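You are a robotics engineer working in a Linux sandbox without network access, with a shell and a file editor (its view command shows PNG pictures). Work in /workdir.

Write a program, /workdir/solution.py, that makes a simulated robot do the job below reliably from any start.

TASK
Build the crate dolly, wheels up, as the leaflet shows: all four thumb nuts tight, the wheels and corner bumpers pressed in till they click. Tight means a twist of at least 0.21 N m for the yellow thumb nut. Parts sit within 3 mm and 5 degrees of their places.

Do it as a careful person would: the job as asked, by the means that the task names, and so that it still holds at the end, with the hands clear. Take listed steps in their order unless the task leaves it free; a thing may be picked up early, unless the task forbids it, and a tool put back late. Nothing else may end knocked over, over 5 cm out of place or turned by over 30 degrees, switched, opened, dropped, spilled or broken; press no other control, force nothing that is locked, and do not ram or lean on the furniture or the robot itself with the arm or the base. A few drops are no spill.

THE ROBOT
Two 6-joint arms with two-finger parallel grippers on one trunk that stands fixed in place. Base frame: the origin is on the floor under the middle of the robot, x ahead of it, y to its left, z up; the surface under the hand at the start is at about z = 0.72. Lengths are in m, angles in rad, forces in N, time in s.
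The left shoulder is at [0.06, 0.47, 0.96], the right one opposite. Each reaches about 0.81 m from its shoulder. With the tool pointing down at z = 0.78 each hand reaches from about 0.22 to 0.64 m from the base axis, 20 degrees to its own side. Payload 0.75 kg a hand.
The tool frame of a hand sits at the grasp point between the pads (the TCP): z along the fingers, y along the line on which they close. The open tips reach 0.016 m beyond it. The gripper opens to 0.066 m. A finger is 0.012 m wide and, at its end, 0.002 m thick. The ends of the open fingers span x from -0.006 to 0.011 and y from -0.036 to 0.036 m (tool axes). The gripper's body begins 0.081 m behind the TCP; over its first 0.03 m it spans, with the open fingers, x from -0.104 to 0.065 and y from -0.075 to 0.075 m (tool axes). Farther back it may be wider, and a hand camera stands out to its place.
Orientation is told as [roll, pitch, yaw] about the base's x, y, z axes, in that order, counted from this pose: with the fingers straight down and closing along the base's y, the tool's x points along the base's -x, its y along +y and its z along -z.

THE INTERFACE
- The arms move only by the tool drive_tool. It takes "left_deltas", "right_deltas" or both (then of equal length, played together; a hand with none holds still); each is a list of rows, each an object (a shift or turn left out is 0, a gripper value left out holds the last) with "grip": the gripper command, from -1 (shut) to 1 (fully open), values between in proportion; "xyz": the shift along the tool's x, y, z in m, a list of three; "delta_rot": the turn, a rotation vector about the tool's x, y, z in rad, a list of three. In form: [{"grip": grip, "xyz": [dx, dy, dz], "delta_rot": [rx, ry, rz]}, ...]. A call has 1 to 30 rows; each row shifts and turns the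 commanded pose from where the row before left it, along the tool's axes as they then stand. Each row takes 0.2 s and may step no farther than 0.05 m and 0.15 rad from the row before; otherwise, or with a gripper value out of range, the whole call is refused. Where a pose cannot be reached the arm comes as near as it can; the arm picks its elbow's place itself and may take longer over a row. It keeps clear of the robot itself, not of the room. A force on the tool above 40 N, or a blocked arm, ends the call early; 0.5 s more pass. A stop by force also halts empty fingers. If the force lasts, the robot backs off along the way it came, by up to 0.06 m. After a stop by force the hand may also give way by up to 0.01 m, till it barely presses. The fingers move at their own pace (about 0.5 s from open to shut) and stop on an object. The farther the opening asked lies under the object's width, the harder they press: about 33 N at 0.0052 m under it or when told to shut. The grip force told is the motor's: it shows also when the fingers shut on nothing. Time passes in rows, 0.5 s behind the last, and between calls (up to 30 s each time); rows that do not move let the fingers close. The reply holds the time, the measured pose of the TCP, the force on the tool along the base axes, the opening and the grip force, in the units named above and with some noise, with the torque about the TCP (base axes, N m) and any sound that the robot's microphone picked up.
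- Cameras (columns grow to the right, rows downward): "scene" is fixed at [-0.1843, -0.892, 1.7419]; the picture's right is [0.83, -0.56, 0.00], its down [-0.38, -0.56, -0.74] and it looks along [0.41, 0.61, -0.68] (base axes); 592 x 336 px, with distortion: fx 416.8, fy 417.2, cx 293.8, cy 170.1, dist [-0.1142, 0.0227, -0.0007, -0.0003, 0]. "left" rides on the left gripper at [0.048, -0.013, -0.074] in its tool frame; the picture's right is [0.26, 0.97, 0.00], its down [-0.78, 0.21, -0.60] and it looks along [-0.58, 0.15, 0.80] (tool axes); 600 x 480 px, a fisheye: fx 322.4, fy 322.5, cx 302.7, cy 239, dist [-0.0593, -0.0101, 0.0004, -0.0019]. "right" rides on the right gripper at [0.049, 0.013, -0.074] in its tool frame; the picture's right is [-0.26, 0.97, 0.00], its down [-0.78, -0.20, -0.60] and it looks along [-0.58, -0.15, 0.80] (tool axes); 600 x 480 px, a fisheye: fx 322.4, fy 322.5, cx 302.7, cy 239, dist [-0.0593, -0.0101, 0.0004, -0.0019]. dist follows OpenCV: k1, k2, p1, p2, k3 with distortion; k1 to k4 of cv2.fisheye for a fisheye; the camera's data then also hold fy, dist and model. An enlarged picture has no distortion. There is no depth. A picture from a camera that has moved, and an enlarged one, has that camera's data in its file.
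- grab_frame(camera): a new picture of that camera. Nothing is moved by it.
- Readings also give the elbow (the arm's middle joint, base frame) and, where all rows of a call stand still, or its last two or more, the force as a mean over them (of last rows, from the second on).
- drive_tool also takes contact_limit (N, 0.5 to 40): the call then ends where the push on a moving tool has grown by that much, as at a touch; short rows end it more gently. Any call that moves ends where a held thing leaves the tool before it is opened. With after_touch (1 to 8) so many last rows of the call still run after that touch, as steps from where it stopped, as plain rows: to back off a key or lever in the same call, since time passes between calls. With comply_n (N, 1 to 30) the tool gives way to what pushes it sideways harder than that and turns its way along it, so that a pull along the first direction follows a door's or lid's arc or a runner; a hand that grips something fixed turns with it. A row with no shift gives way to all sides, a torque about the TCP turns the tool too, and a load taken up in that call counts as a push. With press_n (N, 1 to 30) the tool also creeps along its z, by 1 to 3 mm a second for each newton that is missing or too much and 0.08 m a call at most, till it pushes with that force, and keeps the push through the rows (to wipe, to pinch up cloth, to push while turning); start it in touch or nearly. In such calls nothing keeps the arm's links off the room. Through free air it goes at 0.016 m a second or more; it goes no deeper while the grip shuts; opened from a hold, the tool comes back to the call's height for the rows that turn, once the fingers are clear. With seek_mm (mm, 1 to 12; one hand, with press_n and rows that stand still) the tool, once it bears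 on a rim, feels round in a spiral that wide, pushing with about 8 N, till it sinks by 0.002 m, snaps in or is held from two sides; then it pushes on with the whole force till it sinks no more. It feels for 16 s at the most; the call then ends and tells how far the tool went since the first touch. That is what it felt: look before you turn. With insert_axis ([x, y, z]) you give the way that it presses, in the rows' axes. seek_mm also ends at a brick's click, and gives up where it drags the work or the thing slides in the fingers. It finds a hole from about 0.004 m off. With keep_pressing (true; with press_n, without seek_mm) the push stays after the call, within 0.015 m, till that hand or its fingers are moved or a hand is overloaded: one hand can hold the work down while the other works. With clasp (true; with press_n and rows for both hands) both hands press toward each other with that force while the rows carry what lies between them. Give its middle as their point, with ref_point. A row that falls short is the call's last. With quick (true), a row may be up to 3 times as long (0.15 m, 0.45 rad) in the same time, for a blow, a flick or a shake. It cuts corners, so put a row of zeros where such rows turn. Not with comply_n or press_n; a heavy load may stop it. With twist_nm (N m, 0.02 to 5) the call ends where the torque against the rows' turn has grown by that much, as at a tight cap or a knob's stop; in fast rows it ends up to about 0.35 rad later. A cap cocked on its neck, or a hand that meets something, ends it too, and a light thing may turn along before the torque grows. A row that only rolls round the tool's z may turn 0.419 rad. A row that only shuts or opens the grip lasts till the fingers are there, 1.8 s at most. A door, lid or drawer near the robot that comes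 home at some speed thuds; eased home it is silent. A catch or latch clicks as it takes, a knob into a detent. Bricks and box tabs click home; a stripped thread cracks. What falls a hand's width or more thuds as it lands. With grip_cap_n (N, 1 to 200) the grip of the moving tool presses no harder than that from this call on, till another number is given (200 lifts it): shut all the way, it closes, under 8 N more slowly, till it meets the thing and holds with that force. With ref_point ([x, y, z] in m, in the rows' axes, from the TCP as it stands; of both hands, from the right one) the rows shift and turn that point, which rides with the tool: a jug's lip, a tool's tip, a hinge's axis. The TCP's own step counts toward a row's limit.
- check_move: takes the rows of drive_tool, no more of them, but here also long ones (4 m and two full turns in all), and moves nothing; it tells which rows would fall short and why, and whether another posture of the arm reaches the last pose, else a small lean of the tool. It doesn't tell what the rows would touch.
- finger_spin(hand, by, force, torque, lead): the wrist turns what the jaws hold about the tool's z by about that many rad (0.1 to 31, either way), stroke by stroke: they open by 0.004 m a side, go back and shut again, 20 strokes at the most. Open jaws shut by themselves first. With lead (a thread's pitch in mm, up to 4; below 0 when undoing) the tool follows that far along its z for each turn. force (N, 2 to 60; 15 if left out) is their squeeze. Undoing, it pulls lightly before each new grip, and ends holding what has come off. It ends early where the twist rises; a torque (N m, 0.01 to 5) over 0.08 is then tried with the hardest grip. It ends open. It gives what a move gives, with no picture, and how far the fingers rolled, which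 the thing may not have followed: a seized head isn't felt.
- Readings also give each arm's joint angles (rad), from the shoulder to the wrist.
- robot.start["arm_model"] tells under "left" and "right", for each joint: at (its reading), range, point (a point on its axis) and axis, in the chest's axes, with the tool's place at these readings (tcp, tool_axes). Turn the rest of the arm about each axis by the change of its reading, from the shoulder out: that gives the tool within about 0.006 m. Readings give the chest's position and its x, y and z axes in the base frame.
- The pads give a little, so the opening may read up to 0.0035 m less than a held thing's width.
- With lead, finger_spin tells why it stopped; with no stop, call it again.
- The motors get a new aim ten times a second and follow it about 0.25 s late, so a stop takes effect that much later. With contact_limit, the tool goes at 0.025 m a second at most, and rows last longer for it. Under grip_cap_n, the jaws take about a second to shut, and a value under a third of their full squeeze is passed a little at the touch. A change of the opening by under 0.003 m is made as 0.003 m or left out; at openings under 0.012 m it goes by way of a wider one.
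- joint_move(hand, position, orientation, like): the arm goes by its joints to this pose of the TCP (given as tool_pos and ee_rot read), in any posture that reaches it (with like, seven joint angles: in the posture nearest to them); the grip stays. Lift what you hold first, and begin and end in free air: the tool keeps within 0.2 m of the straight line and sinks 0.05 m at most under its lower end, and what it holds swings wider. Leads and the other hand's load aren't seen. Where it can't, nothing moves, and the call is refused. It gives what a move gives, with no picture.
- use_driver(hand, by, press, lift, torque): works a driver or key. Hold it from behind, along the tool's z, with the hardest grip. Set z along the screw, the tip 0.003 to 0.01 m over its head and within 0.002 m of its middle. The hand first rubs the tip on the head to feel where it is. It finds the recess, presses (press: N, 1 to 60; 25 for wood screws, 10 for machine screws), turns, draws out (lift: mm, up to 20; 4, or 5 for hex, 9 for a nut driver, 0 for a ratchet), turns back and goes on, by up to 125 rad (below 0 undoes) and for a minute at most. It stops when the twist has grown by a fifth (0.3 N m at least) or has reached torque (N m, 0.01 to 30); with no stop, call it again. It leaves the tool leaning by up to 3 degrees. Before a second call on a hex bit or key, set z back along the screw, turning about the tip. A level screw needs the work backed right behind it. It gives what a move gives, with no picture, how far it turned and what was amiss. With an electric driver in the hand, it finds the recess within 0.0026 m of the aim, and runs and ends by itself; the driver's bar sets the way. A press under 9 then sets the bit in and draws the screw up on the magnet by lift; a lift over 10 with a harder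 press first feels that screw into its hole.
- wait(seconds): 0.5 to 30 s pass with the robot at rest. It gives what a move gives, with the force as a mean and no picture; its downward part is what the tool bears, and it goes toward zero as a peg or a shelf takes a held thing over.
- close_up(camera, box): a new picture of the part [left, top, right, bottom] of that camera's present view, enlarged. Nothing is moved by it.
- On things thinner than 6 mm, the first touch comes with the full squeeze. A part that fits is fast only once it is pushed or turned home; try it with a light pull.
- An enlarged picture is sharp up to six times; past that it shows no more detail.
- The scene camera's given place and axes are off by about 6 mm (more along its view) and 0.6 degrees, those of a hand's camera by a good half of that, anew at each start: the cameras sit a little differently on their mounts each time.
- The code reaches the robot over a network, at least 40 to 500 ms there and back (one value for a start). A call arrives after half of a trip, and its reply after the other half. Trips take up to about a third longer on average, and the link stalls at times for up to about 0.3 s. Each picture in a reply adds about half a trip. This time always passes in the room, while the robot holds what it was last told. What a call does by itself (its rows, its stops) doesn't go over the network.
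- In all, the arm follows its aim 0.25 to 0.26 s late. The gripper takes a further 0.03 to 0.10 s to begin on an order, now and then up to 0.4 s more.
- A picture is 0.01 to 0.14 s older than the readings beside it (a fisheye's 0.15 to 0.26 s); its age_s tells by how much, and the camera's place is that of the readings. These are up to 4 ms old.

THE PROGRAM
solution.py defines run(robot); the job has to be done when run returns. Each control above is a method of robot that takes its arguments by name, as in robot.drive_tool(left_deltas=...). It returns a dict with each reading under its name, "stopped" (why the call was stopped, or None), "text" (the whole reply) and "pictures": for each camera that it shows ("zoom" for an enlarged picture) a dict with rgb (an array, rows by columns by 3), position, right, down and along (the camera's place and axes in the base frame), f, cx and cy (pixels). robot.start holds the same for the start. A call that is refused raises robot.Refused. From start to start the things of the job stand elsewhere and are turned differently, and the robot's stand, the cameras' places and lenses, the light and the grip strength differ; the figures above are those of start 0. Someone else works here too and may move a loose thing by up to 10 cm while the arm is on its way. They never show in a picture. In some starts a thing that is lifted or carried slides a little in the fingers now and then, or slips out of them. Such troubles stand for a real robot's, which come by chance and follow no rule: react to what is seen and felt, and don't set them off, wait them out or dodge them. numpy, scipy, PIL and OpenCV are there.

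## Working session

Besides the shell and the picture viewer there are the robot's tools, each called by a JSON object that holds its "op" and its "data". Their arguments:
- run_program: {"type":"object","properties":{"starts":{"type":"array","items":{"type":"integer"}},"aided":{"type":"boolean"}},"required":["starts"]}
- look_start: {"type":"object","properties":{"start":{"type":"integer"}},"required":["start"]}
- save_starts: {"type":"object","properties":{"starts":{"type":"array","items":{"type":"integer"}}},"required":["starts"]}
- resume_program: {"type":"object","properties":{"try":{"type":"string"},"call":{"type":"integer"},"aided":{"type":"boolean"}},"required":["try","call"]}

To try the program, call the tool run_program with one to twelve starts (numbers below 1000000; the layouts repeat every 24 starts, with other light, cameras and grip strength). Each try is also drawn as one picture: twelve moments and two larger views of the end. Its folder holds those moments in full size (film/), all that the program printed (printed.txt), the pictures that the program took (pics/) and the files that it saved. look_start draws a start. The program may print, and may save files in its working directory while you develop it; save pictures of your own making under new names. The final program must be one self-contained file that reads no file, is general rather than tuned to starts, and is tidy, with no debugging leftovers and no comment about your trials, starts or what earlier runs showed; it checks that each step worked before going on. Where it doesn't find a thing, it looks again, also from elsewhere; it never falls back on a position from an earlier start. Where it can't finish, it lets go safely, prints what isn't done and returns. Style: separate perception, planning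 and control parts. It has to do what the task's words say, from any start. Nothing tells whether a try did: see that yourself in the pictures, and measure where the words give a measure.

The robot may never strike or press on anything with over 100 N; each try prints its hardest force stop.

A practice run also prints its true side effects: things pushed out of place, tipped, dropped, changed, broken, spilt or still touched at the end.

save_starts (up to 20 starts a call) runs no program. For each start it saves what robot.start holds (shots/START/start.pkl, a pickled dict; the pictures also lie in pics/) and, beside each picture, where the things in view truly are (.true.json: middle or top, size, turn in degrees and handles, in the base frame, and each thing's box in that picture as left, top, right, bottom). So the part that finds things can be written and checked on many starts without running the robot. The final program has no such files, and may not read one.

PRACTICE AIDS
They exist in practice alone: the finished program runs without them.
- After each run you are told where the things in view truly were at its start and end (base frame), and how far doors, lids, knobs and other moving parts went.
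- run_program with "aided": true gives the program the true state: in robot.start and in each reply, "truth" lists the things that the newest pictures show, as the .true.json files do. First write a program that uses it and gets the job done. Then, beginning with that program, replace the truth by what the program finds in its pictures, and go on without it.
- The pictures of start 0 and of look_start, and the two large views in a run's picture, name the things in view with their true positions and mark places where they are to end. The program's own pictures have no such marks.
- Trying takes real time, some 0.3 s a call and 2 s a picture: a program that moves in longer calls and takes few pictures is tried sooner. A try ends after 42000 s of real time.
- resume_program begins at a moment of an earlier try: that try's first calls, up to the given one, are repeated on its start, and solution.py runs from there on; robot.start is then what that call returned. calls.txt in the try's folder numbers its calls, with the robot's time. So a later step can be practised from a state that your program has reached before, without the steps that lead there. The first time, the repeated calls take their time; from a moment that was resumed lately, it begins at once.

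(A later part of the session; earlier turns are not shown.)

```bash
cd /workdir; cat src/p9_work.py
```

```text
from p6_sight import *
from p8_plan import *
from contextlib import contextmanager, suppress
# ======================================================================
# Control: the skills
# ======================================================================

class Mover:
    """Takes the hands through free air, one at a time while the other waits at its side."""

    def __init__(self, rig, world):
        self.rig, self.world = rig, world

    def parking(self, hand):
        return tool_pose(0, 0, (0.3, math.copysign(0.5, hand.chain.shoulder[1]), 0.94))

    def park(self, hand):
        if not hand.parked:
            self.go(hand, self.parking(hand))
            hand.parked = True

    def go(self, hand, goal):
        relief, hand.parked = Relief(self.world), False
        tools = route(hand, hand.tool, goal, relief)
        if not tools:
            legs = route(hand, hand.tool, self.parking(hand), relief), route(hand, self.parking(hand), goal, relief)
            if not all(legs):
                raise Trouble("there is no free way for the hand")
            tools = legs[0] + legs[1]
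        hand.trim *= 0.5
        hand.follow(tools, still=2)
        if np.linalg.norm(hand.miss(goal)[:3]) > 14 * MM:
            note("LARGE MISS", hand.miss(goal) * 1000)  #D
            hand.restart()
        note("go", hand.side, len(tools), goal[:3, 3] * 1000, "lean %.0f" % (angle_between(goal[:3, 2], -EZ) / DEG), "q", hand.q * 10, "miss", hand.miss(goal) * 1000)  #D

    def travel(self, hand, goal):
        self.park(hand.other)
        self.go(hand, goal)

    def hover(self, hand, goal):
        """Travel to a pose from which the hand is to go down."""
        goal = within_reach(hand.chain, goal)
        self.travel(hand, goal)
        hand.settle(goal, within=3.5 * MM, turn_within=0.04, tries=3)

    def rise(self, hand, height):
        hand.move(within_reach(hand.chain, shifted(hand.tool, height * EZ)), step=0.008, free=False)


class Skill:
    PEG_WIDTH, PEG_OPENING = 11.4 * MM, 30 * MM

    def __init__(self, rig, world, sight, mover):
        self.rig, self.world, self.sight, self.mover = rig, world, sight, mover

    def touched_deck(self, hard=False):
        """The deck lies loose: it may have slid a little, or rocked on the blocks."""
        self.rig.belief.loosen("deck", spreads(2, 0.4, 0.008, 0.012) if hard else spreads(0.7, 0.1, 0.002, 0.004))

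    def verify(self, hand, seat, rise):
        """The pose on the deck of the seat's part, which must show there at about this height."""
        try:
            view = self.sight.look_at_deck(hand)
            frame, support = self.sight.refit(view, seat.part, spreads(1, 2, 0.015, 0.015),
                                              self.world.deck @ shifted(seat.local, rise * EZ))
            local = inverse(self.world.deck) @ frame
            note("  verify", seat.kind, seat.name, np.array(seat.misfit(local)) * 1000)  #D
            if support < Sight.GONE or not seat.holds(local):
                raise Trouble(f"the {seat} is not on its seat")
        except Trouble:
            self.world.lose(seat.part)
            raise
        return local

    def reach_peg(self, hand, pitch):
        """Bring the open jaws round the near peg on the hand's side."""
        def goal(rise):
            return self.world.deck @ shifted(peg_hold(hand, pitch), rise * EZ)

        hand.grip(self.PEG_OPENING)
        self.mover.go(hand, within_reach(hand.chain, goal(HOVER)))
        self.sight.look_at_deck(hand)
        hand.move(goal(16 * MM), step=0.008)
        self.sight.look_at_deck(hand)
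        hand.settle(goal(14 * MM), within=1.2 * MM, tries=3)
        hand.move(goal(0), step=0.004)
        hand.settle(goal(0), within=1 * MM, tries=2)

    def holds_peg(self, hand):
        return abs(hand.width - self.PEG_WIDTH) < 3 * MM


class Carrying(Skill):
    """Picks a part up and puts it on a seat or down at a spot."""

    ENTRIES = {"brace": STUD_HEIGHT, "fork": STUD_HEIGHT - BRACE_THICKNESS, "wheel": 34 * MM, "bumper": PEG_HEIGHT,
               "nut": STUD_HEIGHT - BRACE_THICKNESS - PLATE_THICKNESS}
    TRIES = {"brace": (8, 0.7), "fork": (8, 0.6), "nut": (12, 0.4), "wheel": (4, 0.7), "bumper": (4, 0.7)}
    TAIL_HOLE = np.array([0, STUD - PIN, 0])
    BRACE_FALL, LAG = 4.5 * MM, 3.5 * MM

    def run(self, step):
        self.pick(step.hand, step.part, step.grip, step.turn)
        if step.seat:
            self.insert(step.hand, step.seat)
        else:
            self.put_down(step.hand, step.spot)

    def softness(self, part):
        """The squeeze under which a part keeps its shape, and how far it gives under the full one."""
        return (13, 4 * MM) if part.kind == "bumper" else (FULL_SQUEEZE, 0.0)

    def pick(self, hand, part, grip, turn):
        def goal(rise=0.0):
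            return shifted(self.world.frame(part) @ PICK_TURNS[part.kind][turn] @ grip.tool, rise * EZ)

        def find(within):
            if not self.sight.locate(self.sight.look(hand), part, within):
                self.world.miss(part)
                raise Trouble(f"the {part.kind} is no longer there")
            if pose_costs(hand, part.kind, goal()[None], grip.fingers, relief, slack=4 * MM)[0] == np.inf:
                raise Trouble(f"the {part.kind} lies otherwise than it seemed")

        relief, skewed = Relief(self.world, [part]), turn >= len(SYMMETRIES[part.kind])
        hand.grip(grip.opening + 8 * MM * skewed)
        self.mover.hover(hand, goal(HOVER))
        find(4)
        hand.move(goal(16 * MM), step=0.01)
        find(1.5)
        hand.settle(goal(12 * MM), within=1.2 * MM, weights=(1, 1, 0.4), tries=3)
        hand.move(goal(), step=0.004)
        hand.settle(goal(), within=1 * MM, tries=2)
        note("  at grip", hand.miss(goal()) * 1000)  #D
        squeeze, give = self.softness(part)
        hand.grip(0, squeeze)
        note("  gripped", hand.width * 1000, hand.squeeze)  #D
        if not -4 * MM - give < hand.width - grip.width < (6 if skewed else 1.5) * MM:
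            part.score, part.tumbled = 0.8 * part.score, True
            if hand.width < 1 * MM or part.score < 0.5 * LOOKS[part.kind].shown:
                self.world.miss(part)
            self.let_go(hand, grip.opening)
            raise Trouble(f"the fingers did not close on the {part.kind}")
        self.world.put(part, (hand.tool if skewed else goal()) @ inverse(grip.tool), hand.side)
        part.local[:3, 3] -= EY * carry(part.local, MIDDLES[part.kind] * (0, 0, 1))[1]
        hand.load, hand.held_width, part.width = part, min(hand.width, grip.width - give), grip.width
        self.mover.rise(hand, 30 * MM)

    def let_go(self, hand, opening):
        """Open the jaws, no further than there is room for them, and rise."""
        height = 52 * MM if hand.load and hand.load.kind == "wheel" else 35 * MM
        hand.release(opening)
        hand.load = None
        if hand.width < opening - 4 * MM:
            note("  WEDGED", hand.width * 1000)  #D
            hand.release(hand.width + 0.3 * MM)
        self.mover.rise(hand, height)

    def turned_for(self, hand, place):
        """Of the poses of the load that look the same at this seat or spot, that which suits the hand best."""
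        part = hand.load
        costs = place_costs(hand, part.kind, self.world, place, Relief(self.world),
                            [Grip(inverse(part.local), part.width)], slack=4 * MM)[0]
        if costs.min() == np.inf:
            raise Trouble(f"the {part.kind} cannot be put there as it is held")
        return place.local @ SYMMETRIES[part.kind][costs.argmin()]

    def check_hold(self, hand, goal, within):
        """Look at the load and the deck, and make sure that the load can go on as it is now held."""
        part, held = hand.load, hand.load.local
        view = self.sight.look_at_deck(hand)
        hand.check_load()
        if not self.sight.locate_load(view, within):
            raise Trouble(f"the {part.kind} does not show in the hand")
        if np.linalg.norm(twist_between(held, part.local)[3:]) > 0.15:
            note("  SWUNG", twist_between(held, part.local) * 1000)  #D
            self.mover.rise(hand, 18 * MM)
        fingers = finger_points(hand.width)
        if pose_costs(hand, part.kind, goal(0)[None], fingers, Relief(self.world), slack=5 * MM)[0] == np.inf:
            raise Trouble(f"the {part.kind} has slid too far in the hand")

    def approach(self, hand, place):
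        """Bring the load over a seat or a spot; gives the tool's pose for any height over that."""
        local = self.turned_for(hand, place)

        def goal(rise):
            return self.world.carrier_frame(place.carrier) @ shifted(local, rise * EZ) @ inverse(hand.load.local)

        self.mover.hover(hand, goal(HOVER))
        return goal

    def insert(self, hand, seat):
        """Try round the seat in a growing spiral, and against the drift that the misses show.

        A fork is aimed a little short, as a tail that catches swings up between the pads and slides outwards.
        """
        def aimed(rise):
            return shifted(goal(rise), self.world.deck[:3, :3] @ (offset - drift))

        part, self.rig.clicked = hand.load, False
        entry, rest = self.ENTRIES[seat.kind], UNFASTENED[seat.kind] * (seat.kind == "nut")
        tries, spacing = self.TRIES[seat.kind]
        drift = -0.4 * MM * seat.local[:3, 1] * (seat.kind == "fork")
        goal = self.approach(hand, seat)
        self.check_hold(hand, goal, 3)
        for attempt in range(tries):
            offset = spacing * MM * math.sqrt(attempt) * about_z(2.4 * attempt)[:, 0]
            hand.move(aimed(entry + 5 * MM), step=0.006, free=not attempt)
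            self.check_hold(hand, goal, 1.5 if attempt else 0.8)
            if not self.line_up(hand, aimed, seat):
                continue
            if self.enter(hand, aimed, seat, rest):
                break
            note("  MISS", attempt, "offset", offset * 1000, "drift", drift * 1000, "landing", self.landing(part, seat) * 1000)  #D
            drift = np.clip(drift + 0.4 * (self.landing(part, seat) - offset) * (1, 1, 0), -1.5 * MM, 1.5 * MM)
        else:
            raise Trouble(f"the {seat} does not go on")
        self.world.seat(part, seat, rest)
        self.let_go(hand, part.width + 13 * MM)
        seat.done |= seat.kind in PRESS_OPENINGS and self.rig.heard_click()
        self.touched_deck(hard=seat.kind in PRESS_OPENINGS)
        self.verify(hand, seat, rest)

    def on_deck(self, part):
        return inverse(self.world.deck) @ self.world.frame(part)

    def landing(self, part, seat):
        """On the deck: how far the hole that goes on first is from its place."""
        hole = self.TAIL_HOLE * (seat.kind == "fork")
        return carry(self.on_deck(part), hole) - carry(seat.local, hole)

    def line_up(self, hand, goal, seat):
        """Settle just over the seat; tells whether the load is near enough to go down."""
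        tool = goal(self.ENTRIES[seat.kind] + 2.3 * MM)
        point = carry(hand.load.local, self.TAIL_HOLE * (seat.kind == "fork"))
        hand.settle(tool, within=0.6 * MM, turn_within=0.01, weights=(1, 1, 0.3), tries=6, point=point)
        note("  lined up", hand.miss(tool, point) * 1000)  #D
        return np.linalg.norm(hand.miss(tool, point)[:2]) < 2 * MM

    def is_down(self, part, seat):
        """Whether the load is at its rest, or will sink to it when let go."""
        falls = (0, self.BRACE_FALL * (seat.kind == "brace"))
        return (seat.kind in PRESS_OPENINGS and self.rig.clicked
                or any(seat.holds(shifted(self.on_deck(part), -fall * EZ), 1.8) for fall in falls))

    def enter(self, hand, goal, seat, rest):
        """Go down from just over the seat; tells whether the load got there."""
        height = self.ENTRIES[seat.kind]
        if seat.kind == "fork":
            if not self.hook_tail(hand, goal, seat):
                return False
            height -= 5 * MM
        self.lower(hand, goal, seat, height - 5.5 * MM, rest)
        try:
            self.check_hold(hand, goal, 1.5)
        except Trouble:
            if not self.is_down(hand.load, seat):
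                raise
        note("  down", np.array(seat.misfit(self.on_deck(hand.load))) * 1000, hand.force)  #D
        return self.is_down(hand.load, seat)

    def hook_tail(self, hand, goal, seat):
        """Sway the hole in a fork's tail down over its stud; tells whether it went on."""
        frame, entry = self.world.deck @ seat.local, self.ENTRIES["fork"]
        depths = np.arange(-1, 7.1, 0.5)
        sways = np.interp(depths, (2, 3, 4.5, 6, 7), (0, 1.3, -1.3, 1.3, 0)) * MM / (PIN - STUD)
        hand.follow([twisted(goal(entry - depth * MM), np.r_[0, 0, 0, sway * frame[:3, 2]], frame[:3, 3])
                     for depth, sway in zip(depths, sways)], free=False)
        self.touched_deck()
        self.check_hold(hand, goal, 1.6)
        landing = self.landing(hand.load, seat)
        note("  hooked", landing * 1000, np.array(seat.misfit(self.on_deck(hand.load))) * 1000, hand.force)  #D
        return landing[2] < entry - 2.2 * MM and math.hypot(*landing[:2]) < 3 * MM

    def lower(self, hand, goal, seat, first, rest):
        """Go down in stages as far as the load follows; for a wheel or a bumper that does not, feel for the way in."""
        def lag(rise):
            return self.on_deck(hand.load)[2, 3] - seat.local[2, 3] - rise

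        last = rest - 3 * MM
        for rise in np.linspace(first, last, math.ceil((first - last) / (8 * MM)) + 1):
            if lag(rise) > 0:
                hand.move(goal(rise), step=0.002, free=False)
            note("  lower", rise * 1000, "lag", lag(rise) * 1000, hand.force)  #D
            if seat.kind in PRESS_OPENINGS and lag(max(rise, rest)) > self.LAG and not self.is_down(hand.load, seat):
                self.feel_for_hole(hand)
                note("  SEEK", lag(rise) * 1000, (self.on_deck(hand.load) - seat.local)[:2, 3] * 1000, hand.force)  #D
                if lag(max(rise, rest)) < self.LAG:
                    dragged = self.landing(hand.load, seat) * (1, 1, 0)
                    self.rig.belief.frames["deck"] = self.world.deck @ pose(0.7 * dragged)
                if self.is_down(hand.load, seat):
                    break
            if lag(max(rise, rest)) > self.LAG:
                break
        self.touched_deck()

    def feel_for_hole(self, hand):
        """For this even a soft load is held hard, or it would swing between the pads."""
        squeeze, give = self.softness(hand.load)
        if give:
            hand.grip(0)
        hand.seek(-self.world.deck[:3, 2])
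        self.touched_deck(hard=True)
        if give:
            hand.grip(0, squeeze)

    def put_down(self, hand, spot):
        part = hand.load
        goal = self.approach(hand, spot)
        view = self.sight.look_at_deck(hand) if spot.carrier == "deck" else self.sight.look(hand)
        hand.check_load()
        self.sight.locate_load(view, 3)
        if strain(hand.chain, goal(0), 5 * MM) == np.inf:
            raise Trouble(f"the {part.kind} has slid too far in the hand")
        hand.move(goal(10 * MM), step=0.008)
        hand.settle(goal(8 * MM), within=1.2 * MM, weights=(1, 1, 0.4), tries=3)
        hand.move(goal(-2 * MM), step=0.003, free=False)
        self.world.put(part, self.world.frame(part), spot.carrier)
        part.regrips += 1
        self.let_go(hand, part.width + 13 * MM)
        if not self.sight.locate(self.sight.look(hand), part, 3):
            self.world.lose(part)

    def abandon(self, hand):
        """Lower the load, turned as it is, at the lowest place nearby, and let go."""
        part, relief = hand.load, Relief(self.world)
        points = hand_points(hand)
        shifts = table_grid(0.02, (-0.1, -0.1), (0.11, 0.11)).reshape(-1, 3) * (1, 1, 0)
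        tools = np.array([shifted(hand.tool, shift) for shift in shifts])
        tools[:, 2, 3] -= relief.gaps(tools, points, Relief.ROOMY)
        fitting = np.isfinite(strain(hand.chain, tools, 6 * MM)) & self.world.over_mat(tools[:, :3, 3], -0.03)
        tool = tools[np.argmin(tools[:, 2, 3] + 0.1 * np.linalg.norm(shifts, axis=1) + ~fitting)]
        with suppress(Trouble):
            self.mover.travel(hand, within_reach(hand.chain, shifted(tool, 25 * MM * EZ)))
        with suppress(Trouble):
            hand.move(shifted(hand.tool, -relief.gaps(hand.tool, points, Relief.TIGHT) * EZ), step=0.005, free=False)
        self.world.lose(part)
        self.let_go(hand, part.width + 13 * MM)


class Nudging(Skill):
    """Pushes a part that cannot be gripped as it lies, with the shut fingers."""

    def run(self, step):
        hand, part = step.hand, step.part
        hand.grip(FULL_WIDTH)
        self.mover.hover(hand, shifted(self.world.frame(part) @ step.start, HOVER * EZ))
        if not self.sight.locate(self.sight.look(hand), part, 4):
            self.world.miss(part)
            raise Trouble(f"the {part.kind} is no longer there")
        try:
            self.push(hand, self.world.frame(part) @ step.start, self.world.frame(part) @ step.end)
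        finally:
            self.world.lose(part)

    def push(self, hand, start, end):
        hand.grip(0)
        hand.move(shifted(start, 15 * MM * EZ), step=0.008)
        hand.settle(shifted(start, 12 * MM * EZ), within=1.5 * MM, tries=3)
        hand.move(start, step=0.004)
        hand.move(end, step=0.003, free=False)
        self.touched_deck(hard=True)
        self.mover.rise(hand, 50 * MM)


class Screwing(Skill):
    """Runs a nut down with the wrist, stroke by stroke, till the wrist feels it grow tight."""

    PITCH, WIDTH, OPENING, UNSURE = 1.25 * MM, 28.5 * MM, 42 * MM, 2.2 * MM
    ROLL, LONG_STEP, SHORT_STEP = 2.7, 0.3, 0.08
    SEATED = 0.2
    TIGHT = {1: 0.48, 2: 0.41, 4: 0.36, 7: 0.31}
    steadied, roll = False, 0.0

    def run(self, step):
        hand, seat = step.hand, step.seat
        hand.grip(self.OPENING)
        self.mover.hover(hand, self.tool(hand, seat, -self.ROLL, HOVER))
        with self.steadying(hand.other, step.peg_pitch):
            self.run_home(hand, seat)

    @contextmanager
    def steadying(self, helper, pitch):
        """Meanwhile the other hand keeps the deck from turning, if it can get at a peg."""
        self.steadied = False
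        if pitch is not None:
            self.reach_peg(helper, pitch)
            helper.grip(0)
            self.steadied = self.holds_peg(helper)
            note("  steadied", helper.width * 1000, helper.force)  #D
            self.touched_deck()
        try:
            yield
        finally:
            if pitch is not None:
                note("  helper", helper.width * 1000, helper.force, helper.miss(self.world.deck @ peg_hold(helper, pitch)) * 1000)  #D
                helper.release(self.PEG_OPENING)
                self.mover.rise(helper, 35 * MM)
                self.touched_deck()

    def run_home(self, hand, seat):
        self.measure(hand, seat)
        hand.move(self.tool(hand, seat, -self.ROLL, 14 * MM), step=0.01)
        height, stalls = self.measure(hand, seat), 0
        hand.settle(self.tool(hand, seat, -self.ROLL, 12 * MM), within=1.5 * MM, weights=(1, 1, 0.4), tries=3)
        hand.move(self.tool(hand, seat, -self.ROLL), step=0.004)
        while stalls < 3 and not self.stroke(hand, seat, height):
            if strain(hand.chain, self.tool(hand, seat, 0.0), 1 * MM) == np.inf:
                self.mover.rise(hand, 35 * MM)
                raise Trouble("the deck has crept out of reach")
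            hand.settle(self.tool(hand, seat, self.roll), within=2.5 * MM, turn_within=0.2, tries=2)
            hand.follow(self.turning(hand, seat, self.roll, -self.ROLL), quick=True)
            before, height = height, self.measure(hand, seat)
            stalls += before - height < 0.25 * self.PITCH
        self.mover.rise(hand, 35 * MM)
        seat.leeway += 0.5 * MM
        if stalls == 3 or self.measure(hand, seat) > 1.8 * MM + seat.leeway:
            seat.part.twists = []
            raise Trouble(f"the {seat} does not run home")
        seat.done = True

    def measure(self, hand, seat):
        """How far the nut still is above its seat."""
        local = self.verify(hand, seat, seat.misfit(seat.part.local)[1])
        seat.part.local = shifted(seat.local, max(0, seat.misfit(local)[1]) * EZ)
        return seat.misfit(local)[1]

    def tool(self, hand, seat, roll, rise=0.0):
        """The tool round the nut, with the last joint at this angle."""
        frame = self.world.deck @ shifted(seat.part.local, rise * EZ)
        return frame @ spinning_pose((hand.chain.solve(frame @ spinning_pose(0))[5] - roll) / DEG)

    def turning(self, hand, seat, start, end, sink=0.0):
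        shares = np.linspace(0, 1, math.ceil(abs(end - start) / 0.4) + 1)[1:]
        return [self.tool(hand, seat, start + share * (end - start), -sink * share) for share in shares]

    def holds_nut(self, hand, seat):
        miss = hand.miss(self.tool(hand, seat, self.roll))
        return abs(hand.width - self.WIDTH) < 1.7 * MM and np.linalg.norm(miss[:3]) < 5 * MM

    def stroke(self, hand, seat, height):
        """Grip the nut and turn it, at one go as far as it is sure to run free; tells whether it is tight."""
        free = np.clip((height - self.UNSURE) / self.PITCH * 2 * math.pi - self.ROLL, -self.ROLL, self.ROLL)
        hand.settle(self.tool(hand, seat, -self.ROLL), within=0.9 * MM, turn_within=0.015, tries=3)
        hand.grip(0)
        note("  on nut", hand.width * 1000, hand.miss(self.tool(hand, seat, -self.ROLL)) * 1000)  #D
        self.roll = -self.ROLL
        try:
            if not self.holds_nut(hand, seat):
                note("  BAD GRIP")  #D
                return False
            if free > -self.ROLL:
                hand.follow(self.turning(hand, seat, -self.ROLL, free, 1 * MM), free=False, force=-2 * EZ, quick=True)
                note("  free", free, hand.miss(self.tool(hand, seat, free)) * 1000, hand.force, -hand.torque[2] * -1)  #D
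            self.roll = free
            return self.tighten(hand, seat)
        finally:
            hand.release(self.OPENING)
            self.touched_deck(hard=free < self.ROLL and not self.steadied)

    def tighten(self, hand, seat):
        """Turn on by feel till the stroke ends or the pads slip; tells whether the nut is tight.

        The hand bears down on a deck that is not held.
        """
        twists, deck, turned = seat.part.twists, self.world.deck, 0.0
        step, width = self.SHORT_STEP, hand.width
        while self.roll < self.ROLL:
            self.roll = min(self.roll + step, self.ROLL)
            weight = 4 if self.steadied else 10 + 8 * ramp(turned, 0.01, 0.05)
            hand.follow([self.tool(hand, seat, self.roll, -1 * MM)], free=False, force=-weight * EZ)
            twists.append(-hand.torque @ hand.tool[:3, 2])
            note("  turn %.2f lag %.0f twist %.2f" % (self.roll, (hand.goal - hand.q)[5] * 1000, twists[-1]), hand.force, hand.width * 1000, hand.miss(self.tool(hand, seat, self.roll))[:3] * 1000)  #D
            if twists[-1] > self.SEATED and not self.steadied:
                self.touched_deck()
                self.rig.belief.loosen_about("deck", self.world.frame(seat.part)[:3, 3], 0.3 * step)
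                self.sight.look_at_deck(hand)
                turned = -twist_between(deck, self.world.deck)[5]
                note("  turned", turned * 1000)  #D
            if self.is_tight(twists, turned):
                return True
            if hand.width < width - 1.3 * MM:
                note("  SLIPPED")  #D
                return False
            step = self.SHORT_STEP if max(twists[-2:]) > self.SEATED else self.LONG_STEP
        return False

    def is_tight(self, twists, turned):
        """By the hardest twists felt, or by the deck's going round with the nut."""
        return (any(np.greater(twists, twist).sum() >= count for count, twist in self.TIGHT.items())
                or turned > 0.06 and max(twists) > 0.39 - 0.7 * turned)


class Pressing(Skill):
    """Presses a wheel or a bumper home with the fingertips till it clicks."""

    FORCES = (10, 17, 23, 28, 32, 36)
    MOST_FORCE, MOST_PRESSES = 33, 3

    def run(self, step):
        hand, seat = step.hand, step.seat

        def goal(rise):
            return self.world.deck @ pose(seat.local[:3, 3] + rise * EZ) @ step.tool

        hand.grip(PRESS_OPENINGS[seat.kind])
        self.mover.hover(hand, goal(20 * MM))
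        rise = seat.misfit(self.verify(hand, seat, 0.0))[1]
        hand.settle(goal(max(5 * MM, rise + 2 * MM)), within=1 * MM, weights=(1, 1, 0.4), tries=4)
        clicked_before = self.rig.heard_click()
        hand.move(goal(0), step=0.003, free=False)
        for force in self.FORCES:
            hand.follow([goal(0)], free=False, force=-force * self.world.deck[:3, 2], point=(TIP_MIDDLE, 0, TIP))
            note("  press", force, hand.force, hand.torque, "miss", hand.miss(goal(0), (TIP_MIDDLE, 0, TIP)) * 1000, int(self.rig.clicked))  #D
            if self.rig.clicked or hand.force[2] > self.MOST_FORCE:
                break
        try:
            hand.move(goal(0), step=0.01, free=False)
            self.mover.rise(hand, 25 * MM)
        finally:
            seat.done = self.rig.heard_click() or clicked_before
            self.touched_deck(hard=True)
        if not seat.done:
            seat.silent_presses += 1
            seat.done = seat.silent_presses >= self.MOST_PRESSES
            raise Trouble(f"the {seat} has not clicked")


class Shifting(Skill):
    """Moves the deck with both hands by its near pegs, with that edge raised over the blocks."""

    TILT, ASKEW = 0.11, 2.2 * MM

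    def run(self, step):
        """The move that takes the deck home is made anew if it leaves a corner out of place."""
        pegs = np.array([(sx * PEG_X, sy * PEG_Y, 0) for sx, sy in CORNERS])
        for _ in range(3):
            self.shift(step)
            misses = carry(self.world.deck, pegs) - carry(self.world.mat @ DECK_HOME, pegs)
            if step.station != HOME or np.linalg.norm(misses[:, :2], axis=1).max() < self.ASKEW:
                return

    def shift(self, step):
        world, hands = self.world, list(self.rig.hands.values())
        for hand in hands:
            self.mover.park(hand)
        for hand in hands:
            self.reach_peg(hand, step.pitch)
        self.rig.drive({hand: [] for hand in hands}, 0, 0)
        note("  pegs", [hand.width * 1000 for hand in hands])  #D
        holds = {hand: inverse(world.deck) @ hand.tool for hand in hands}
        start = self.station(holds)
        try:
            if not all(map(self.holds_peg, hands)):
                raise Trouble("the fingers did not close on the pegs")
            self.lead(holds, lifted_deck(start, self.TILT), 0.004)
            self.lead(holds, lifted_deck(step.station, self.TILT), 0.006)
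            self.lead(holds, lifted_deck(2 * np.array(step.station) - self.station(holds), self.TILT), 0.002)
        finally:
            self.set_down(holds)

    def station(self, holds):
        """Where the deck is on the mat, by the hands that hold it."""
        decks = [inverse(self.world.mat) @ hand.tool @ inverse(hold) for hand, hold in holds.items()]
        return np.mean(decks, axis=0)[:2, 3]

    def lead(self, holds, local, step):
        frames = line(self.world.deck, self.world.mat @ local, step, 0.012)
        self.rig.belief.frames["deck"] = frames[-1]
        self.rig.drive({hand: hand.aims([frame @ hold for frame in frames]) for hand, hold in holds.items()})
        note("  lead", self.station(holds) * 1000, [(hand.miss(frames[-1] @ hold) * 1000, hand.force) for hand, hold in holds.items()])  #D

    def set_down(self, holds):
        bearers = {hand: hold for hand, hold in holds.items() if self.holds_peg(hand)}
        station = self.station(bearers or holds)
        resting = resting_deck(station)
        if bearers:
            self.lead(bearers, twisted(resting, np.r_[0, 0, -1 * MM, 0, 0, 0]), 0.004)
        self.rig.drive({hand: [hand.relaxed()] for hand in holds}, 1, self.PEG_OPENING)
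        self.rig.belief.place("deck", self.world.mat @ resting, spreads(3, 1, 0.012, 0.01))
        for hand in holds:
            self.mover.rise(hand, 50 * MM)
        for hand in holds:
            self.sight.look_at_deck(hand)
        note("  deck at", twist_between(resting, inverse(self.world.mat) @ self.world.deck) * 1000, "from", station * 1000)  #D
```

```bash
cd /workdir; cat src/p6_sight.py
```

```text
from p0_base import *
from p1b_kit import *
from p3_view import *
from p4b_world import *
from p5_hand import *
# ======================================================================
# Perception: finding the deck and the parts
# ======================================================================

TABLE_LOW, TABLE_HIGH = np.array([0.225, -0.74]), np.array([0.80, 0.68])
SCATTER = MAT_HALF + (0.075, 0.23)


def table_grid(cell, low=TABLE_LOW, high=TABLE_HIGH):
    xs, ys = np.meshgrid(np.arange(low[0], high[0], cell), np.arange(low[1], high[1], cell), indexing="ij")
    return np.stack([xs, ys, np.full_like(xs, MAT_TOP)], -1)


def rectangles(votes, grid, half, rim, yaws):
    """For each yaw: the best match and its pose, for a rectangle with votes for it inside and against it on its rim."""
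    cell, reach = grid[1, 0, 0] - grid[0, 0, 0], math.hypot(*half) + 2 * rim
    around = table_grid(cell, (-reach, -reach), (reach + cell / 2,) * 2)
    for yaw in yaws:
        beyond = (np.abs(around @ about_z(yaw * DEG))[..., :2] - half).max(-1)
        pattern = np.where(beyond < 0, 1, np.where(beyond < rim, -1, 0)).astype(np.float32)
        match = cv2.filter2D(np.float32(votes), -1, pattern / np.abs(pattern).sum(), borderType=cv2.BORDER_CONSTANT)
        yield match.max(), pose(grid.reshape(-1, 3)[match.argmax()], about_z(yaw * DEG))


def best_of(scored):
    return max(scored, key=lambda item: item[0], default=(0.0, None))


def find_deck(views):
    """The pose of the blue rectangle of the deck's size."""
    grid = table_grid(5 * MM, TABLE_LOW - 0.08) + DECK_THICKNESS * EZ
    votes, voters = np.zeros(grid.shape[:2]), np.zeros(grid.shape[:2])
    for view in views:
        pixels = view.project(grid)
        blue = view.sample(view.colour("blue"), pixels)
        seen = view.sees(grid.reshape(-1, 3)).reshape(blue.shape)
        seen &= (blue > 0.5) | (view.sample(view.tone, pixels).mean(2) > 4.2)
        votes += seen * (2 * blue - 1)
        voters += seen
    return best_of(rectangles(votes / np.maximum(voters, 1), grid, DECK_HALF, 0.035, range(-45, 46, 3)))[1]


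def resting(kind, tilts, turns, period=2 * math.pi, axis=EY):
    """Poses of a part that lies on the plane z = 0 with its middle over the origin."""
    points = SHAPES[kind].edges[:, :3]
    middle = (points.min(0) + points.max(0)) / 2
    poses = []
    for tilt in tilts:
        for yaw in np.arange(turns) * period / turns:
            axes = about_z(yaw) @ turn(axis * tilt * DEG)
            poses.append(pose(np.r_[-(axes @ middle)[:2], -(points @ axes[2]).min()], axes))
    return poses


class Looks:
    """How to find one kind of part: its colour, the size and height of that patch, and the ways it may lie."""

    def __init__(self, colour, size, height, least, shown, reach=0.0, level=(), leaning=(), fallen=()):
        self.colour, self.size, self.height, self.least, self.shown = colour, size, height, least, shown
        self.level, self.leaning, self.fallen = level, leaning, fallen
        self.shifts = table_grid(3.6 * MM, (-reach, -reach), (reach + MM,) * 2).reshape(-1, 3) * (1, 1, 0)


LOOKS = {
    "brace": Looks("light", 0.02, 0.010, 0.9, 0.45),
    "fork": Looks("brass", 0.018, 0.012, 0.25, 0.38, 0.036, resting("fork", [0], 36),
                  fallen=resting("fork", [25, -25, 65, -65, 90, -90], 24)
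                  + resting("fork", [-32, -15, 15, 147], 24, axis=EX)),
    "nut": Looks("yellow", 0.013, 0.014, 0.3, 0.45, 0.011, resting("nut", [0], 1), resting("nut", [36], 12),
                 resting("nut", [90], 10)),
    "wheel": Looks("red", 0.015, 0.027, 0.1, 0.45, 0.018,
                   resting("wheel", [0], 1) + resting("wheel", [90], 12, math.pi), resting("wheel", [30], 10)),
    "bumper": Looks("dark", 0.016, 0.013, 0.7, 0.6, 0.011, resting("bumper", [0], 1), resting("bumper", [15], 8),
                    resting("bumper", [90], 10)),
}
FACES = {"nut": ((NUT_HEIGHT, 6 * MM), np.arange(6.2, 11.5, 0.4) * MM),
         "bumper": ((BUMPER_HEIGHT, 0.0), np.arange(4, 10, 0.4) * MM)}
HINTED = {"brace": 0.2, "bumper": 0.42}
SWINGS = {"brace": 0.08 * np.arange(1, 5), "fork": 0.2 * np.arange(1, 5)}


def is_overturned(view, kind, frame):
    """Whether a level nut or bumper shows its other face than this pose has it; only the underside bears a ring."""
    if kind not in FACES or abs(frame[2, 2]) < 0.9 or distance(frame[:3, 3], view.eye) > 0.24:
        return False
    (top, underside), radii = FACES[kind]
    upright = frame[2, 2] > 0
    points = carry(frame, [circle(radius, top if upright else underside, 32) for radius in radii])
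    tone = view.sample(view.tone, view.project(points)).mean(2)
    tone = (tone + np.roll(tone, 1, axis=1) + np.roll(tone, -1, axis=1)) / 3
    steps = np.abs(tone[4:] - tone[:-4]).max(0)[view.sees(points[-1])]
    return len(steps) > 12 and (np.median(steps) > 0.08) == upright


def dark_holes(view, frame, slides=np.zeros(1)):
    """For a brace that is slid so far along its length: how much darker than their rims its four holes are."""
    middles = (slides[:, None] + (-PIN, -STUD, STUD, PIN)).reshape(-1, 1, 1) * EY + BRACE_THICKNESS * EZ
    inner, outer = (view.sample(view.tone, view.project(carry(frame, middles + circle(radius, 0, 8)))).mean(2)
                    for radius in (2 * MM, 7.5 * MM))
    return (np.clip(outer.min(1) - inner.mean(1), 0, 0.6) * view.sees(carry(frame, middles[:, 0]))).reshape(-1, 4)


def slide_to_holes(view, frame):
    """How far along its length a brace at this pose has to slide for its holes to lie on dark spots."""
    slides = np.arange(-70, 71) * MM
    return slides[np.argmax(dark_holes(view, frame, slides).sum(1) - 0.25 * ramp(np.abs(slides), 0, 10 * MM))]


def spreads(along, up, lean, yaw):
    return np.array([along * MM, along * MM, up * MM, lean, lean, yaw])


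class Sight:
    """Takes pictures with the hands and keeps the belief and the world up to date with them."""

    PLAIN, SHOWN, FAINT, GONE = 0.43, 0.36, 0.29, 0.2
    RANGE, FOCUS = 0.36, 0.06
    MOUNT_GUESSES = millimetres([(0, 0, 0)] + [(4 * sx, 2 * sy, z) for sx, sy in CORNERS for z in (-4, 4)])
    CALIBRATIONS = 3

    def __init__(self, rig, world):
        self.rig, self.belief, self.world = rig, rig.belief, world
        self.mount_errors = {side: [] for side in rig.hands}
        self.gains = {camera: white_balance(picture) for camera, picture in rig.robot.start["pictures"].items()}
        for side, hand in rig.hands.items():
            view = View(rig.robot.start["pictures"][side])
            hand.given_mount = hand.mount = inverse(read_pose(rig.robot.start, side)) @ view.frame

    def grab(self, camera, picture=None):
        return View(picture or self.rig.robot.grab_frame(camera=camera)["pictures"][camera], self.gains[camera])

    def take(self, hand, picture=None):
        view = self.grab(hand.side, picture)
        hand.note(view.frame @ inverse(hand.given_mount))
        self.place(hand, view)
        return view

    def place(self, hand, view):
        tool = hand.tool
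        view.frame, view.hand = tool @ hand.mount, hand
        view.blockers = [*finger_bodies(tool, hand.width + 0.5 * MM, 2.5 * MM), TRUNK]

    def calibrate(self, view):
        """Find how the camera sits on its mount from where it shows the fingers; the median of a few views counts."""
        def fitted(guess):
            view.frame, view.blockers = shifted(hand.given_mount, guess), []
            fit = fit_bodies(view, fingers, view.eye, spreads(3, 3, 0.004, 0.004))
            return fit.support, twist_between(hand.given_mount, inverse(fit.motion) @ view.frame)

        hand = view.hand
        fingers = finger_bodies(np.eye(4), hand.width, -0.3 * MM)
        support, error = best_of(map(fitted, self.MOUNT_GUESSES))
        note("calibrate", hand.side, support, error * 1000)  #D
        if support > self.SHOWN:
            self.mount_errors[hand.side].append(error)
            hand.mount = twisted(hand.given_mount, np.median(self.mount_errors[hand.side], axis=0))
        self.place(hand, view)

    def start_afresh(self):
        """Doubt what has been learned about the cameras and the arms."""
        for side, errors in self.mount_errors.items():
            errors.clear()
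            self.belief.loosen(side, 0.25 * np.r_[Belief.OFFSET, Belief.GIVE, Belief.REST])

    def fit_carrier(self, view, name, doubt):
        seated = [part for part in self.world.parts if part.seat] if name == "deck" else []
        bodies = [self.world.body(name), *(self.world.body(part, weight=0.4) for part in seated)]
        pivot = view.hand.tool[:3, 3]
        spread = np.linalg.cholesky(self.belief.spread(view.hand.side, name, pivot, doubt))
        return fit_bodies(view, bodies, pivot, spread, self.world.bodies(2.5 * MM, without=(name, *seated)))

    def anchor(self, view, name, doubt=3):
        """Fit the mat or the deck, and learn from it where it and the hand are."""
        hand, fit = view.hand, self.fit_carrier(view, name, doubt)
        if fit.count < 40 or fit.support < self.SHOWN:
            note("  anchor", name, "FAILED", fit.support, fit.count) if fit.count >= 40 else None  #D
            return False
        used = self.belief.learn(hand.side, name, fit)  #D
        #R self.belief.learn(hand.side, name, fit)
        note("  anchor", name, fit.support, fit.count, fit.twist * 1000, "doubt %d" % used if used else "")  #D
        self.place(hand, view)
        return True

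    def look(self, hand):
        view = self.take(hand)
        if len(self.mount_errors[hand.side]) < self.CALIBRATIONS and not hand.load:
            self.calibrate(view)
        view.shows_deck, view.shows_mat = self.anchor(view, "deck"), self.anchor(view, "mat")
        return view

    def look_at_deck(self, hand):
        """A look that must find the deck, even if it has been pushed a little."""
        view = self.look(hand)
        if not view.shows_deck:
            self.belief.loosen("deck", spreads(4, 1, 0.01, 0.03))
            if not self.anchor(view, "deck", doubt=8):
                self.world.deck_found = False
                raise Trouble("the deck is not where it was")
        return view

    def regain_deck(self, view, guess):
        """Fit the deck from a rough guess; if it does not show plainly there, the belief stays as it was."""
        frame, covariance = self.world.deck, self.belief.covariance.copy()
        self.belief.place("deck", guess, spreads(14, 2.5, 0.02, 0.1))
        for _ in range(2):
            fit = self.fit_carrier(view, "deck", 0)
            self.belief.place("deck", fit.motion @ self.world.deck, spreads(5, 2, 0.015, 0.03))
        note("  regain", fit.support, fit.count, twist_between(frame, self.world.deck) * 1000)  #D
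        if fit.support > self.PLAIN and fit.count > 300:
            return self.anchor(view, "deck")
        self.belief.frames["deck"], self.belief.covariance = frame, covariance
        return False

    def refit(self, view, part, spread, frame=None):
        """The part's pose near the given or the known one, and the share of its outline that bears it out."""
        frame = self.world.frame(part) if frame is None else frame
        fit = fit_bodies(view, [Body(part.shape, frame)], carry(frame, MIDDLES[part.kind]), spread,
                         self.world.bodies(without=(part,)))
        note("  refit", part.kind, fit.support, fit.count, fit.twist * 1000)  #D
        show(view, part.kind, [Body(part.shape, fit.motion @ frame)], self.world.bodies(without=(part,)))  #D
        return fit.motion @ frame, fit.support * (fit.count > 15)

    def on_level_ground(self, kind, frame):
        points = carry(frame, PART_POINTS[kind])
        return np.ptp(self.world.ground(points)) < 1 * MM and not self.world.over_deck(points).any()

    def levelled(self, kind, frame):
        """The pose, put right if the part lies almost level on level ground."""
        for way in (EZ, -EZ, unit(frame[:3, 2] * (1, 1, 0)))[:3 if kind == "wheel" else 2]:
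            if angle_between(frame[:3, 2], way) < 0.1:
                lean = turn_vector(turn_onto(frame[:3, 2], way))
                frame = twisted(frame, np.r_[0, 0, 0, lean], carry(frame, MIDDLES[kind]))
                gap = carry(frame, SHAPES[kind].edges[:, :3])[:, 2].min() - self.world.ground(frame[:3, 3])
                return shifted(frame, -gap * EZ) if abs(gap) < 5 * MM else frame
        return frame

    def right_way_up(self, view, kind, frame, support, others):
        """The pose that was fitted, or that of the part turned over if the view shows it so."""
        if support < self.PLAIN or not is_overturned(view, kind, frame):
            return frame
        note("  OVERTURNED", kind, frame[:3, 3] * 1000, frame[2, 2])  #D
        frame = self.levelled(kind, frame @ pose((0, 0, FACES[kind][0][0]), DOWN))
        return self.rated(view, kind, frame, others, spreads(4, 2, 0.03, 0.03))[1]

    def refit_level(self, view, part, within):
        frame = self.world.frame(part)
        frame = self.levelled(part.kind, frame) if part.carrier == "mat" else frame
        return self.refit(view, part, spreads(within, 0.4 * within + 0.5, 0.01, 0.015 * within), frame)

    def refit_brace(self, view, part, within):
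        """Its long edges fit even if it has slid along them or leans a little, so its holes are looked for too."""
        frame, support = self.refit_level(view, part, within)
        slide = slide_to_holes(view, frame)
        if abs(slide) < 5 * MM and not part.tumbled:
            return frame, support
        spread = np.kron(np.eye(2), frame[:3, :3]) * (2 * MM, 4 * MM, 2 * MM, 0.02, 0.08, 0.02)
        return self.refit(view, part, spread, frame @ pose(slide * EY))

    def locate(self, view, part, within):
        """Refit a loose part that the hand is to take; False if it is not there.

        A brace has to show plainly, as the deck's ribs fit much of its outline too.
        """
        frame, least = self.world.frame(part), self.PLAIN if part.kind == "brace" else self.FAINT
        if part.kind == "brace":
            frame, support = self.refit_brace(view, part, within)
        elif self.on_level_ground(part.kind, frame):
            frame, support = self.refit_level(view, part, within)
        else:
            frame, support = self.refit(view, part, spreads(within, 0.5 * within + 0.5, 0.03 * within, 0.015 * within))
        if part.tumbled:
            frame = self.right_way_up(view, part.kind, frame, support, self.world.bodies(without=(part,)))
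        if support > least:
            self.world.put(part, frame)
        return support > least

    def locate_load(self, view, within):
        """Refit the part in the hand, which can only have slid or swung between the pads; False if it does not show.

        A nut's size tells its distance too poorly to correct that by a little.
        """
        part, tool = view.hand.load, view.hand.tool
        part.jaws = view.hand.width

        def fitted(within, swing=0.0, fixed_depth=False):
            frame = twisted(self.world.frame(part), np.r_[0, 0, 0, swing * tool[:3, 1]], carry(tool, PADS))
            middle, spread = carry(frame, MIDDLES[part.kind]), np.zeros((6, 6))
            ray = unit(middle - view.eye)
            spread[:3, :3] = tool[:3, :3] * np.array([within, 0.6, within]) * MM
            spread[3:, 3:] = tool[:3, :3] * np.array([0.015, 0.025 * within, 0.012])
            spread[:3, 3:] = np.cross(spread[3:, 3:].T, middle - tool[:3, 3]).T
            spread[:3] -= 0.87 * fixed_depth * np.outer(ray, ray @ spread[:3])
            frame, support = self.refit(view, part, spread, frame)
            return support - 0.08 * (swing != 0), frame

        support, frame = fitted(within, fixed_depth=part.kind == "nut" and within < 3)
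        if support < self.PLAIN:
            swings = SWINGS.get(part.kind, 0.25 * np.arange(1, 6))
            support, frame = best_of([(support + 0.02, frame), fitted(3 * within),
                                      *(fitted(3, swing) for swing in (*swings, *-swings))])
        if support > self.FAINT:
            self.world.put(part, frame, view.hand.side)
        return support > self.FAINT

    def share_seen(self, view, kind, frame, others):
        """How much of a part at this pose nothing hides."""
        return view.sees(carry(frame, SHAPES[kind].outline(carry(inverse(frame), view.eye))[0][::5]), others).mean()

    def from_above(self, view, kind, others=()):
        """A grid over the table, the cells that are seen, and how far each stands out in this kind's colour."""
        looks, cell = LOOKS[kind], 4 * MM
        middle = np.clip(view.eye[:2], TABLE_LOW, TABLE_HIGH)
        grid = table_grid(cell, np.maximum(TABLE_LOW - 0.04, middle - 0.36), np.minimum(TABLE_HIGH, middle + 0.36))
        grid[..., 2] = self.world.ground(grid) + looks.height
        seen = view.sees(grid.reshape(-1, 3), others).reshape(grid.shape[:2]).astype(np.float32)
        colour = view.sample(view.colour(looks.colour), view.project(grid))
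        inner, outer = (cv2.GaussianBlur(colour * seen, (0, 0), size) / (cv2.GaussianBlur(seen, (0, 0), size) + 1e-3)
                        for size in (0.5 * looks.size / cell, 1.8 * looks.size / cell))
        return grid, seen, (inner - outer) * seen

    def patches(self, view, kind):
        """Places on the table that stand out in the colour of this kind of part."""
        grid, _, contrast = self.from_above(view, kind)
        peaks = (contrast > LOOKS[kind].least) & (contrast >= cv2.dilate(contrast, np.ones((9, 9), np.uint8)))
        peaks &= self.in_scatter(grid)
        return grid[peaks][np.argsort(-contrast[peaks])]

    def in_scatter(self, points):
        """Whether a part may have got to these points; further out stand the table's other things."""
        x, y, _ = np.moveaxis(carry(inverse(self.world.mat), points), -1, 0)
        return (x < SCATTER[0]) & (np.abs(y) < SCATTER[1]) & (points[..., 0] > TABLE_LOW[0])

    def bars(self, view):
        """The poses of bars of a brace's size that are light, or that hide the blue of the deck."""
        grid, seen, contrast = self.from_above(view, "brace", self.world.bodies(5 * MM, without=("deck",)))
        hides_deck = (0.6 - view.sample(view.colour("blue"), view.project(grid))) * seen * self.world.over_deck(grid)
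        for votes, count in ((np.clip(contrast, -0.5, 0.5), 3), (hides_deck, 1)):
            for _ in range(count):
                bars = sorted(rectangles(votes, grid, BRACE_HALF, 0.012, range(0, 180, 3)), key=lambda bar: -bar[0])
                yield from (shifted(frame, -4 * MM * EZ) for _, frame in bars[:2])
                votes = votes * (np.abs(carry(inverse(bars[0][1]), grid)[..., 0]) > BRACE_HALF[0])

    def find_brace(self, view):
        """The score and the pose of the bar that is most like a brace; only its holes make that sure."""
        def fitted(frame):
            spread = np.kron(np.eye(2), frame[:3, :3]) * (6 * MM, 20 * MM, 6 * MM, 0.05, 0.2, 0.03)
            return self.rated(view, "brace", frame, self.world.bodies(), spread)

        fits = [fitted(frame) for frame in self.bars(view)]
        slides = [(frame, slide_to_holes(view, frame)) for _, frame in fits]
        fits += [fitted(frame @ pose(slide * EY)) for frame, slide in slides if abs(slide) > 5 * MM]
        return best_of((score * (0.3, 0.7, 1, 1, 1)[(dark_holes(view, frame) > 0.08).sum()], frame)
                       for score, frame in fits)

    def rated(self, view, kind, frame, others, spread, search=True):
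        """The score and the pose of the best fit near this pose."""
        fit = fit_bodies(view, [Body(SHAPES[kind], frame)], carry(frame, MIDDLES[kind]), spread, others, search)
        return fit.support * min(1, 1.3 * self.share_seen(view, kind, fit.motion @ frame, others)), fit.motion @ frame

    def best_pose(self, view, kind, ground, rests, others):
        """The best fit of a part that lies near this point in one of these ways."""
        shifts, guesses = LOOKS[kind].shifts, []
        for rest in rests:
            frame = shifted(rest, ground)
            outline = Outline(view, [Body(SHAPES[kind], frame)], spacing=5.0)
            if len(outline) > 10:
                outline.thin_out(70, np.random.default_rng(0))
                moves = view.project(outline.points[:, None] + shifts) - outline.pixels[:, None]
                scores = outline.scores(moves.astype(np.float32), 4)
                guesses.append((scores.max(), shifted(frame, shifts[scores.argmax()])))
        frames = [frame for _, frame in sorted(guesses, key=lambda guess: -guess[0])[:3]]
        tight, wide = spreads(3.2, 1.5, 0.03, 0.1), spreads(3.2, 4, 0.12, 0.1)
        return best_of(self.rated(view, kind, frame, others, tight if self.on_level_ground(kind, frame) else wide,
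                                  search=False) for frame in frames)

    def identify(self, view, kind, point, without, thorough):
        """The score and the pose of a part of this kind near the point: on the ground, or on top of something."""
        looks, world = LOOKS[kind], self.world
        others = [body for body in world.bodies(without=without) if distance(body.frame[:2, 3], point[:2]) < 0.3]
        at_edge = world.over_mat(point, 0.03) and not world.over_mat(point, -0.03)
        ways = [(looks.level, 0.0), (looks.leaning, 0.03), (looks.fallen, 0.07)][:3 if thorough else 1 + at_edge]
        best = (0.0, None)
        for lift in (0, 10, 26)[:3 if thorough and world.over_deck(point) else 1]:
            ground = point + (view.eye - point) * lift * MM / (view.eye - point)[2] - looks.height * EZ
            for rests, handicap in ways:
                if best[0] < looks.shown + 0.25 and (handicap == 0 or best[0] > 0.1):
                    score, frame = self.best_pose(view, kind, ground, rests, others)
                    best = best_of([best, (score - handicap - 0.002 * lift, frame)])
        score, frame = best
        return score, self.right_way_up(view, kind, frame, score, others) if kind in world.dropped else frame

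    def recheck(self, view, part):
        """Refit a loose part that should be in plain view, and forget it if it is not there."""
        frame = self.world.frame(part)
        if distance(frame[:3, 3], view.eye) > 0.8 * self.RANGE or not (view.shows_deck or view.shows_mat):
            return
        share = self.share_seen(view, part.kind, frame, self.world.bodies(without=(part,)))
        if share > 0.75:
            frame, support = self.refit(view, part, spreads(4, 1.5, 0.02, 0.04))
            if support < self.GONE:
                note("FORGET", part.kind, frame[:3, 3] * 1000)  #D
                self.world.forget(part)
            elif support * share > 0.85 * part.score:
                self.world.put(part, frame)
                part.score = max(part.score, support * share)

    def admit(self, kind, score, frame):
        """Add a part that was found, unless a surer one is in that place, or the hand has twice found none there."""
        def clashes(other):
            return (world.is_at(other, kind, frame) or world.body(other).distance(carry(frame, CORES[kind])).min() < 0
                    or Body(part.shape, frame).distance(carry(world.frame(other), CORES[other.kind])).min() < 0)

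        world = self.world
        part = next((old for old in world.absent if old not in world.parts and world.is_at(old, kind, frame)),
                    Part(kind, "mat", frame))
        if part.absences >= 2:
            return
        part.score = score
        world.put(part, frame)
        part.tumbled = kind in world.dropped
        seats = [seat for seat in world.seats
                 if part.carrier == "deck" and seat.kind == kind and not seat.part and seat.holds(part.local)]
        rivals = [other for other in (world.loose() if seats else world.parts) if not other.held and clashes(other)]
        if any(other.seat or other.score - LOOKS[other.kind].shown > score - LOOKS[kind].shown for other in rivals):
            return
        world.parts = [other for other in world.parts if other not in rivals] + [part]
        note("ADMIT", kind, score, frame[:3, 3] * 1000, "tilt %.0f" % (angle_between(frame[:3, 2], EZ) / DEG), [seat.name for seat in seats])  #D
        for seat in seats:
            world.seat(part, seat, max(0, seat.misfit(part.local)[1]) * (kind == "nut"))

    def scan_seats(self, view, kind):
        """Admit the parts that sit unknown on their seats."""
        for seat in self.world.seats:
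            frame = self.world.deck @ seat.local
            if seat.kind == kind and not seat.part and distance(frame[:3, 3], view.eye) < 0.8 * self.RANGE:
                score, frame = best_of(self.rated(view, kind, shifted(frame, rise * EZ), self.world.bodies(),
                                                  spreads(1, 2, 0.015, 0.015)) for rise in {0.0, UNFASTENED[kind]})
                if score > LOOKS[kind].shown:
                    self.admit(kind, score, frame)

    def sightings(self, view, kind, focus):
        """The places, the scores and the poses of what may be loose parts of this kind that are not surely known."""
        world = self.world
        if kind == "brace":
            score, frame = self.find_brace(view)
            yield frame[:3, 3], score, frame
            return
        for point in self.patches(view, kind):
            unsure = [part for part in world.loose() if part.score < LOOKS[part.kind].shown + 0.12]
            known = [world.body(part, 5 * MM if focus is None or part.kind == kind else -1 * MM)
                     for part in world.parts if part not in unsure]
            if kind == "bumper":
                known.append(Body(SHAPES["fixtures"], world.mat, 8 * MM))
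            if distance(point, view.eye) < self.RANGE and view.sees(point[None], known)[0]:
                thorough = focus is not None and (kind != "fork" or distance(point[:2], focus[:2]) < self.FOCUS)
                yield (point, *self.identify(view, kind, point, unsure, thorough))

    def is_on_table(self, kind, frame):
        lowest = carry(inverse(self.world.mat) @ frame, PART_POINTS[kind])[:, 2].min()
        return self.in_scatter(frame[:3, 3] - 0.01 * EX) and lowest > -MAT_THICKNESS - 7 * MM

    def scan(self, view, kinds=KINDS[1:], focus=None):
        """Bring the list of parts up to date with a view; gives the places that are worth a closer look.

        With a focus, the point that is looked at, the parts may lie in any way and on their seats.
        """
        doubtful = []
        for part in self.world.loose():
            self.recheck(view, part)
        for kind in filter(self.world.wants, kinds):
            if focus is not None:
                self.scan_seats(view, kind)
            for point, score, frame in self.sightings(view, kind, focus):
                if score > LOOKS[kind].shown and self.world.wants(kind) and self.is_on_table(kind, frame):
                    self.admit(kind, score, frame)
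                elif score >= HINTED.get(kind, -1):
                    doubtful.append(point)
        return doubtful

    def place_deck_and_mat(self, pictures):
        """A first guess from the start's pictures; the braces are first looked for on the mat's blocks."""
        views = [self.take(hand, pictures[side]) for side, hand in self.rig.hands.items()]
        deck = find_deck([*views, self.grab("scene", pictures["scene"])])
        self.belief.place("deck", deck, spreads(15, 0.3, 0.001, 0.04))
        self.belief.place("mat", deck @ inverse(DECK_HOME), spreads(3, 0.3, 0.0005, 0.005))
        self.belief.tie("mat", "deck", (1, 1, 0, 0, 0, 1))
        for side in (1, -1):
            self.world.parts.append(Part("brace", "mat", pose((BLOCK_X, side * BRACE_HOME, BLOCK_HEIGHT)), 0.6))
```

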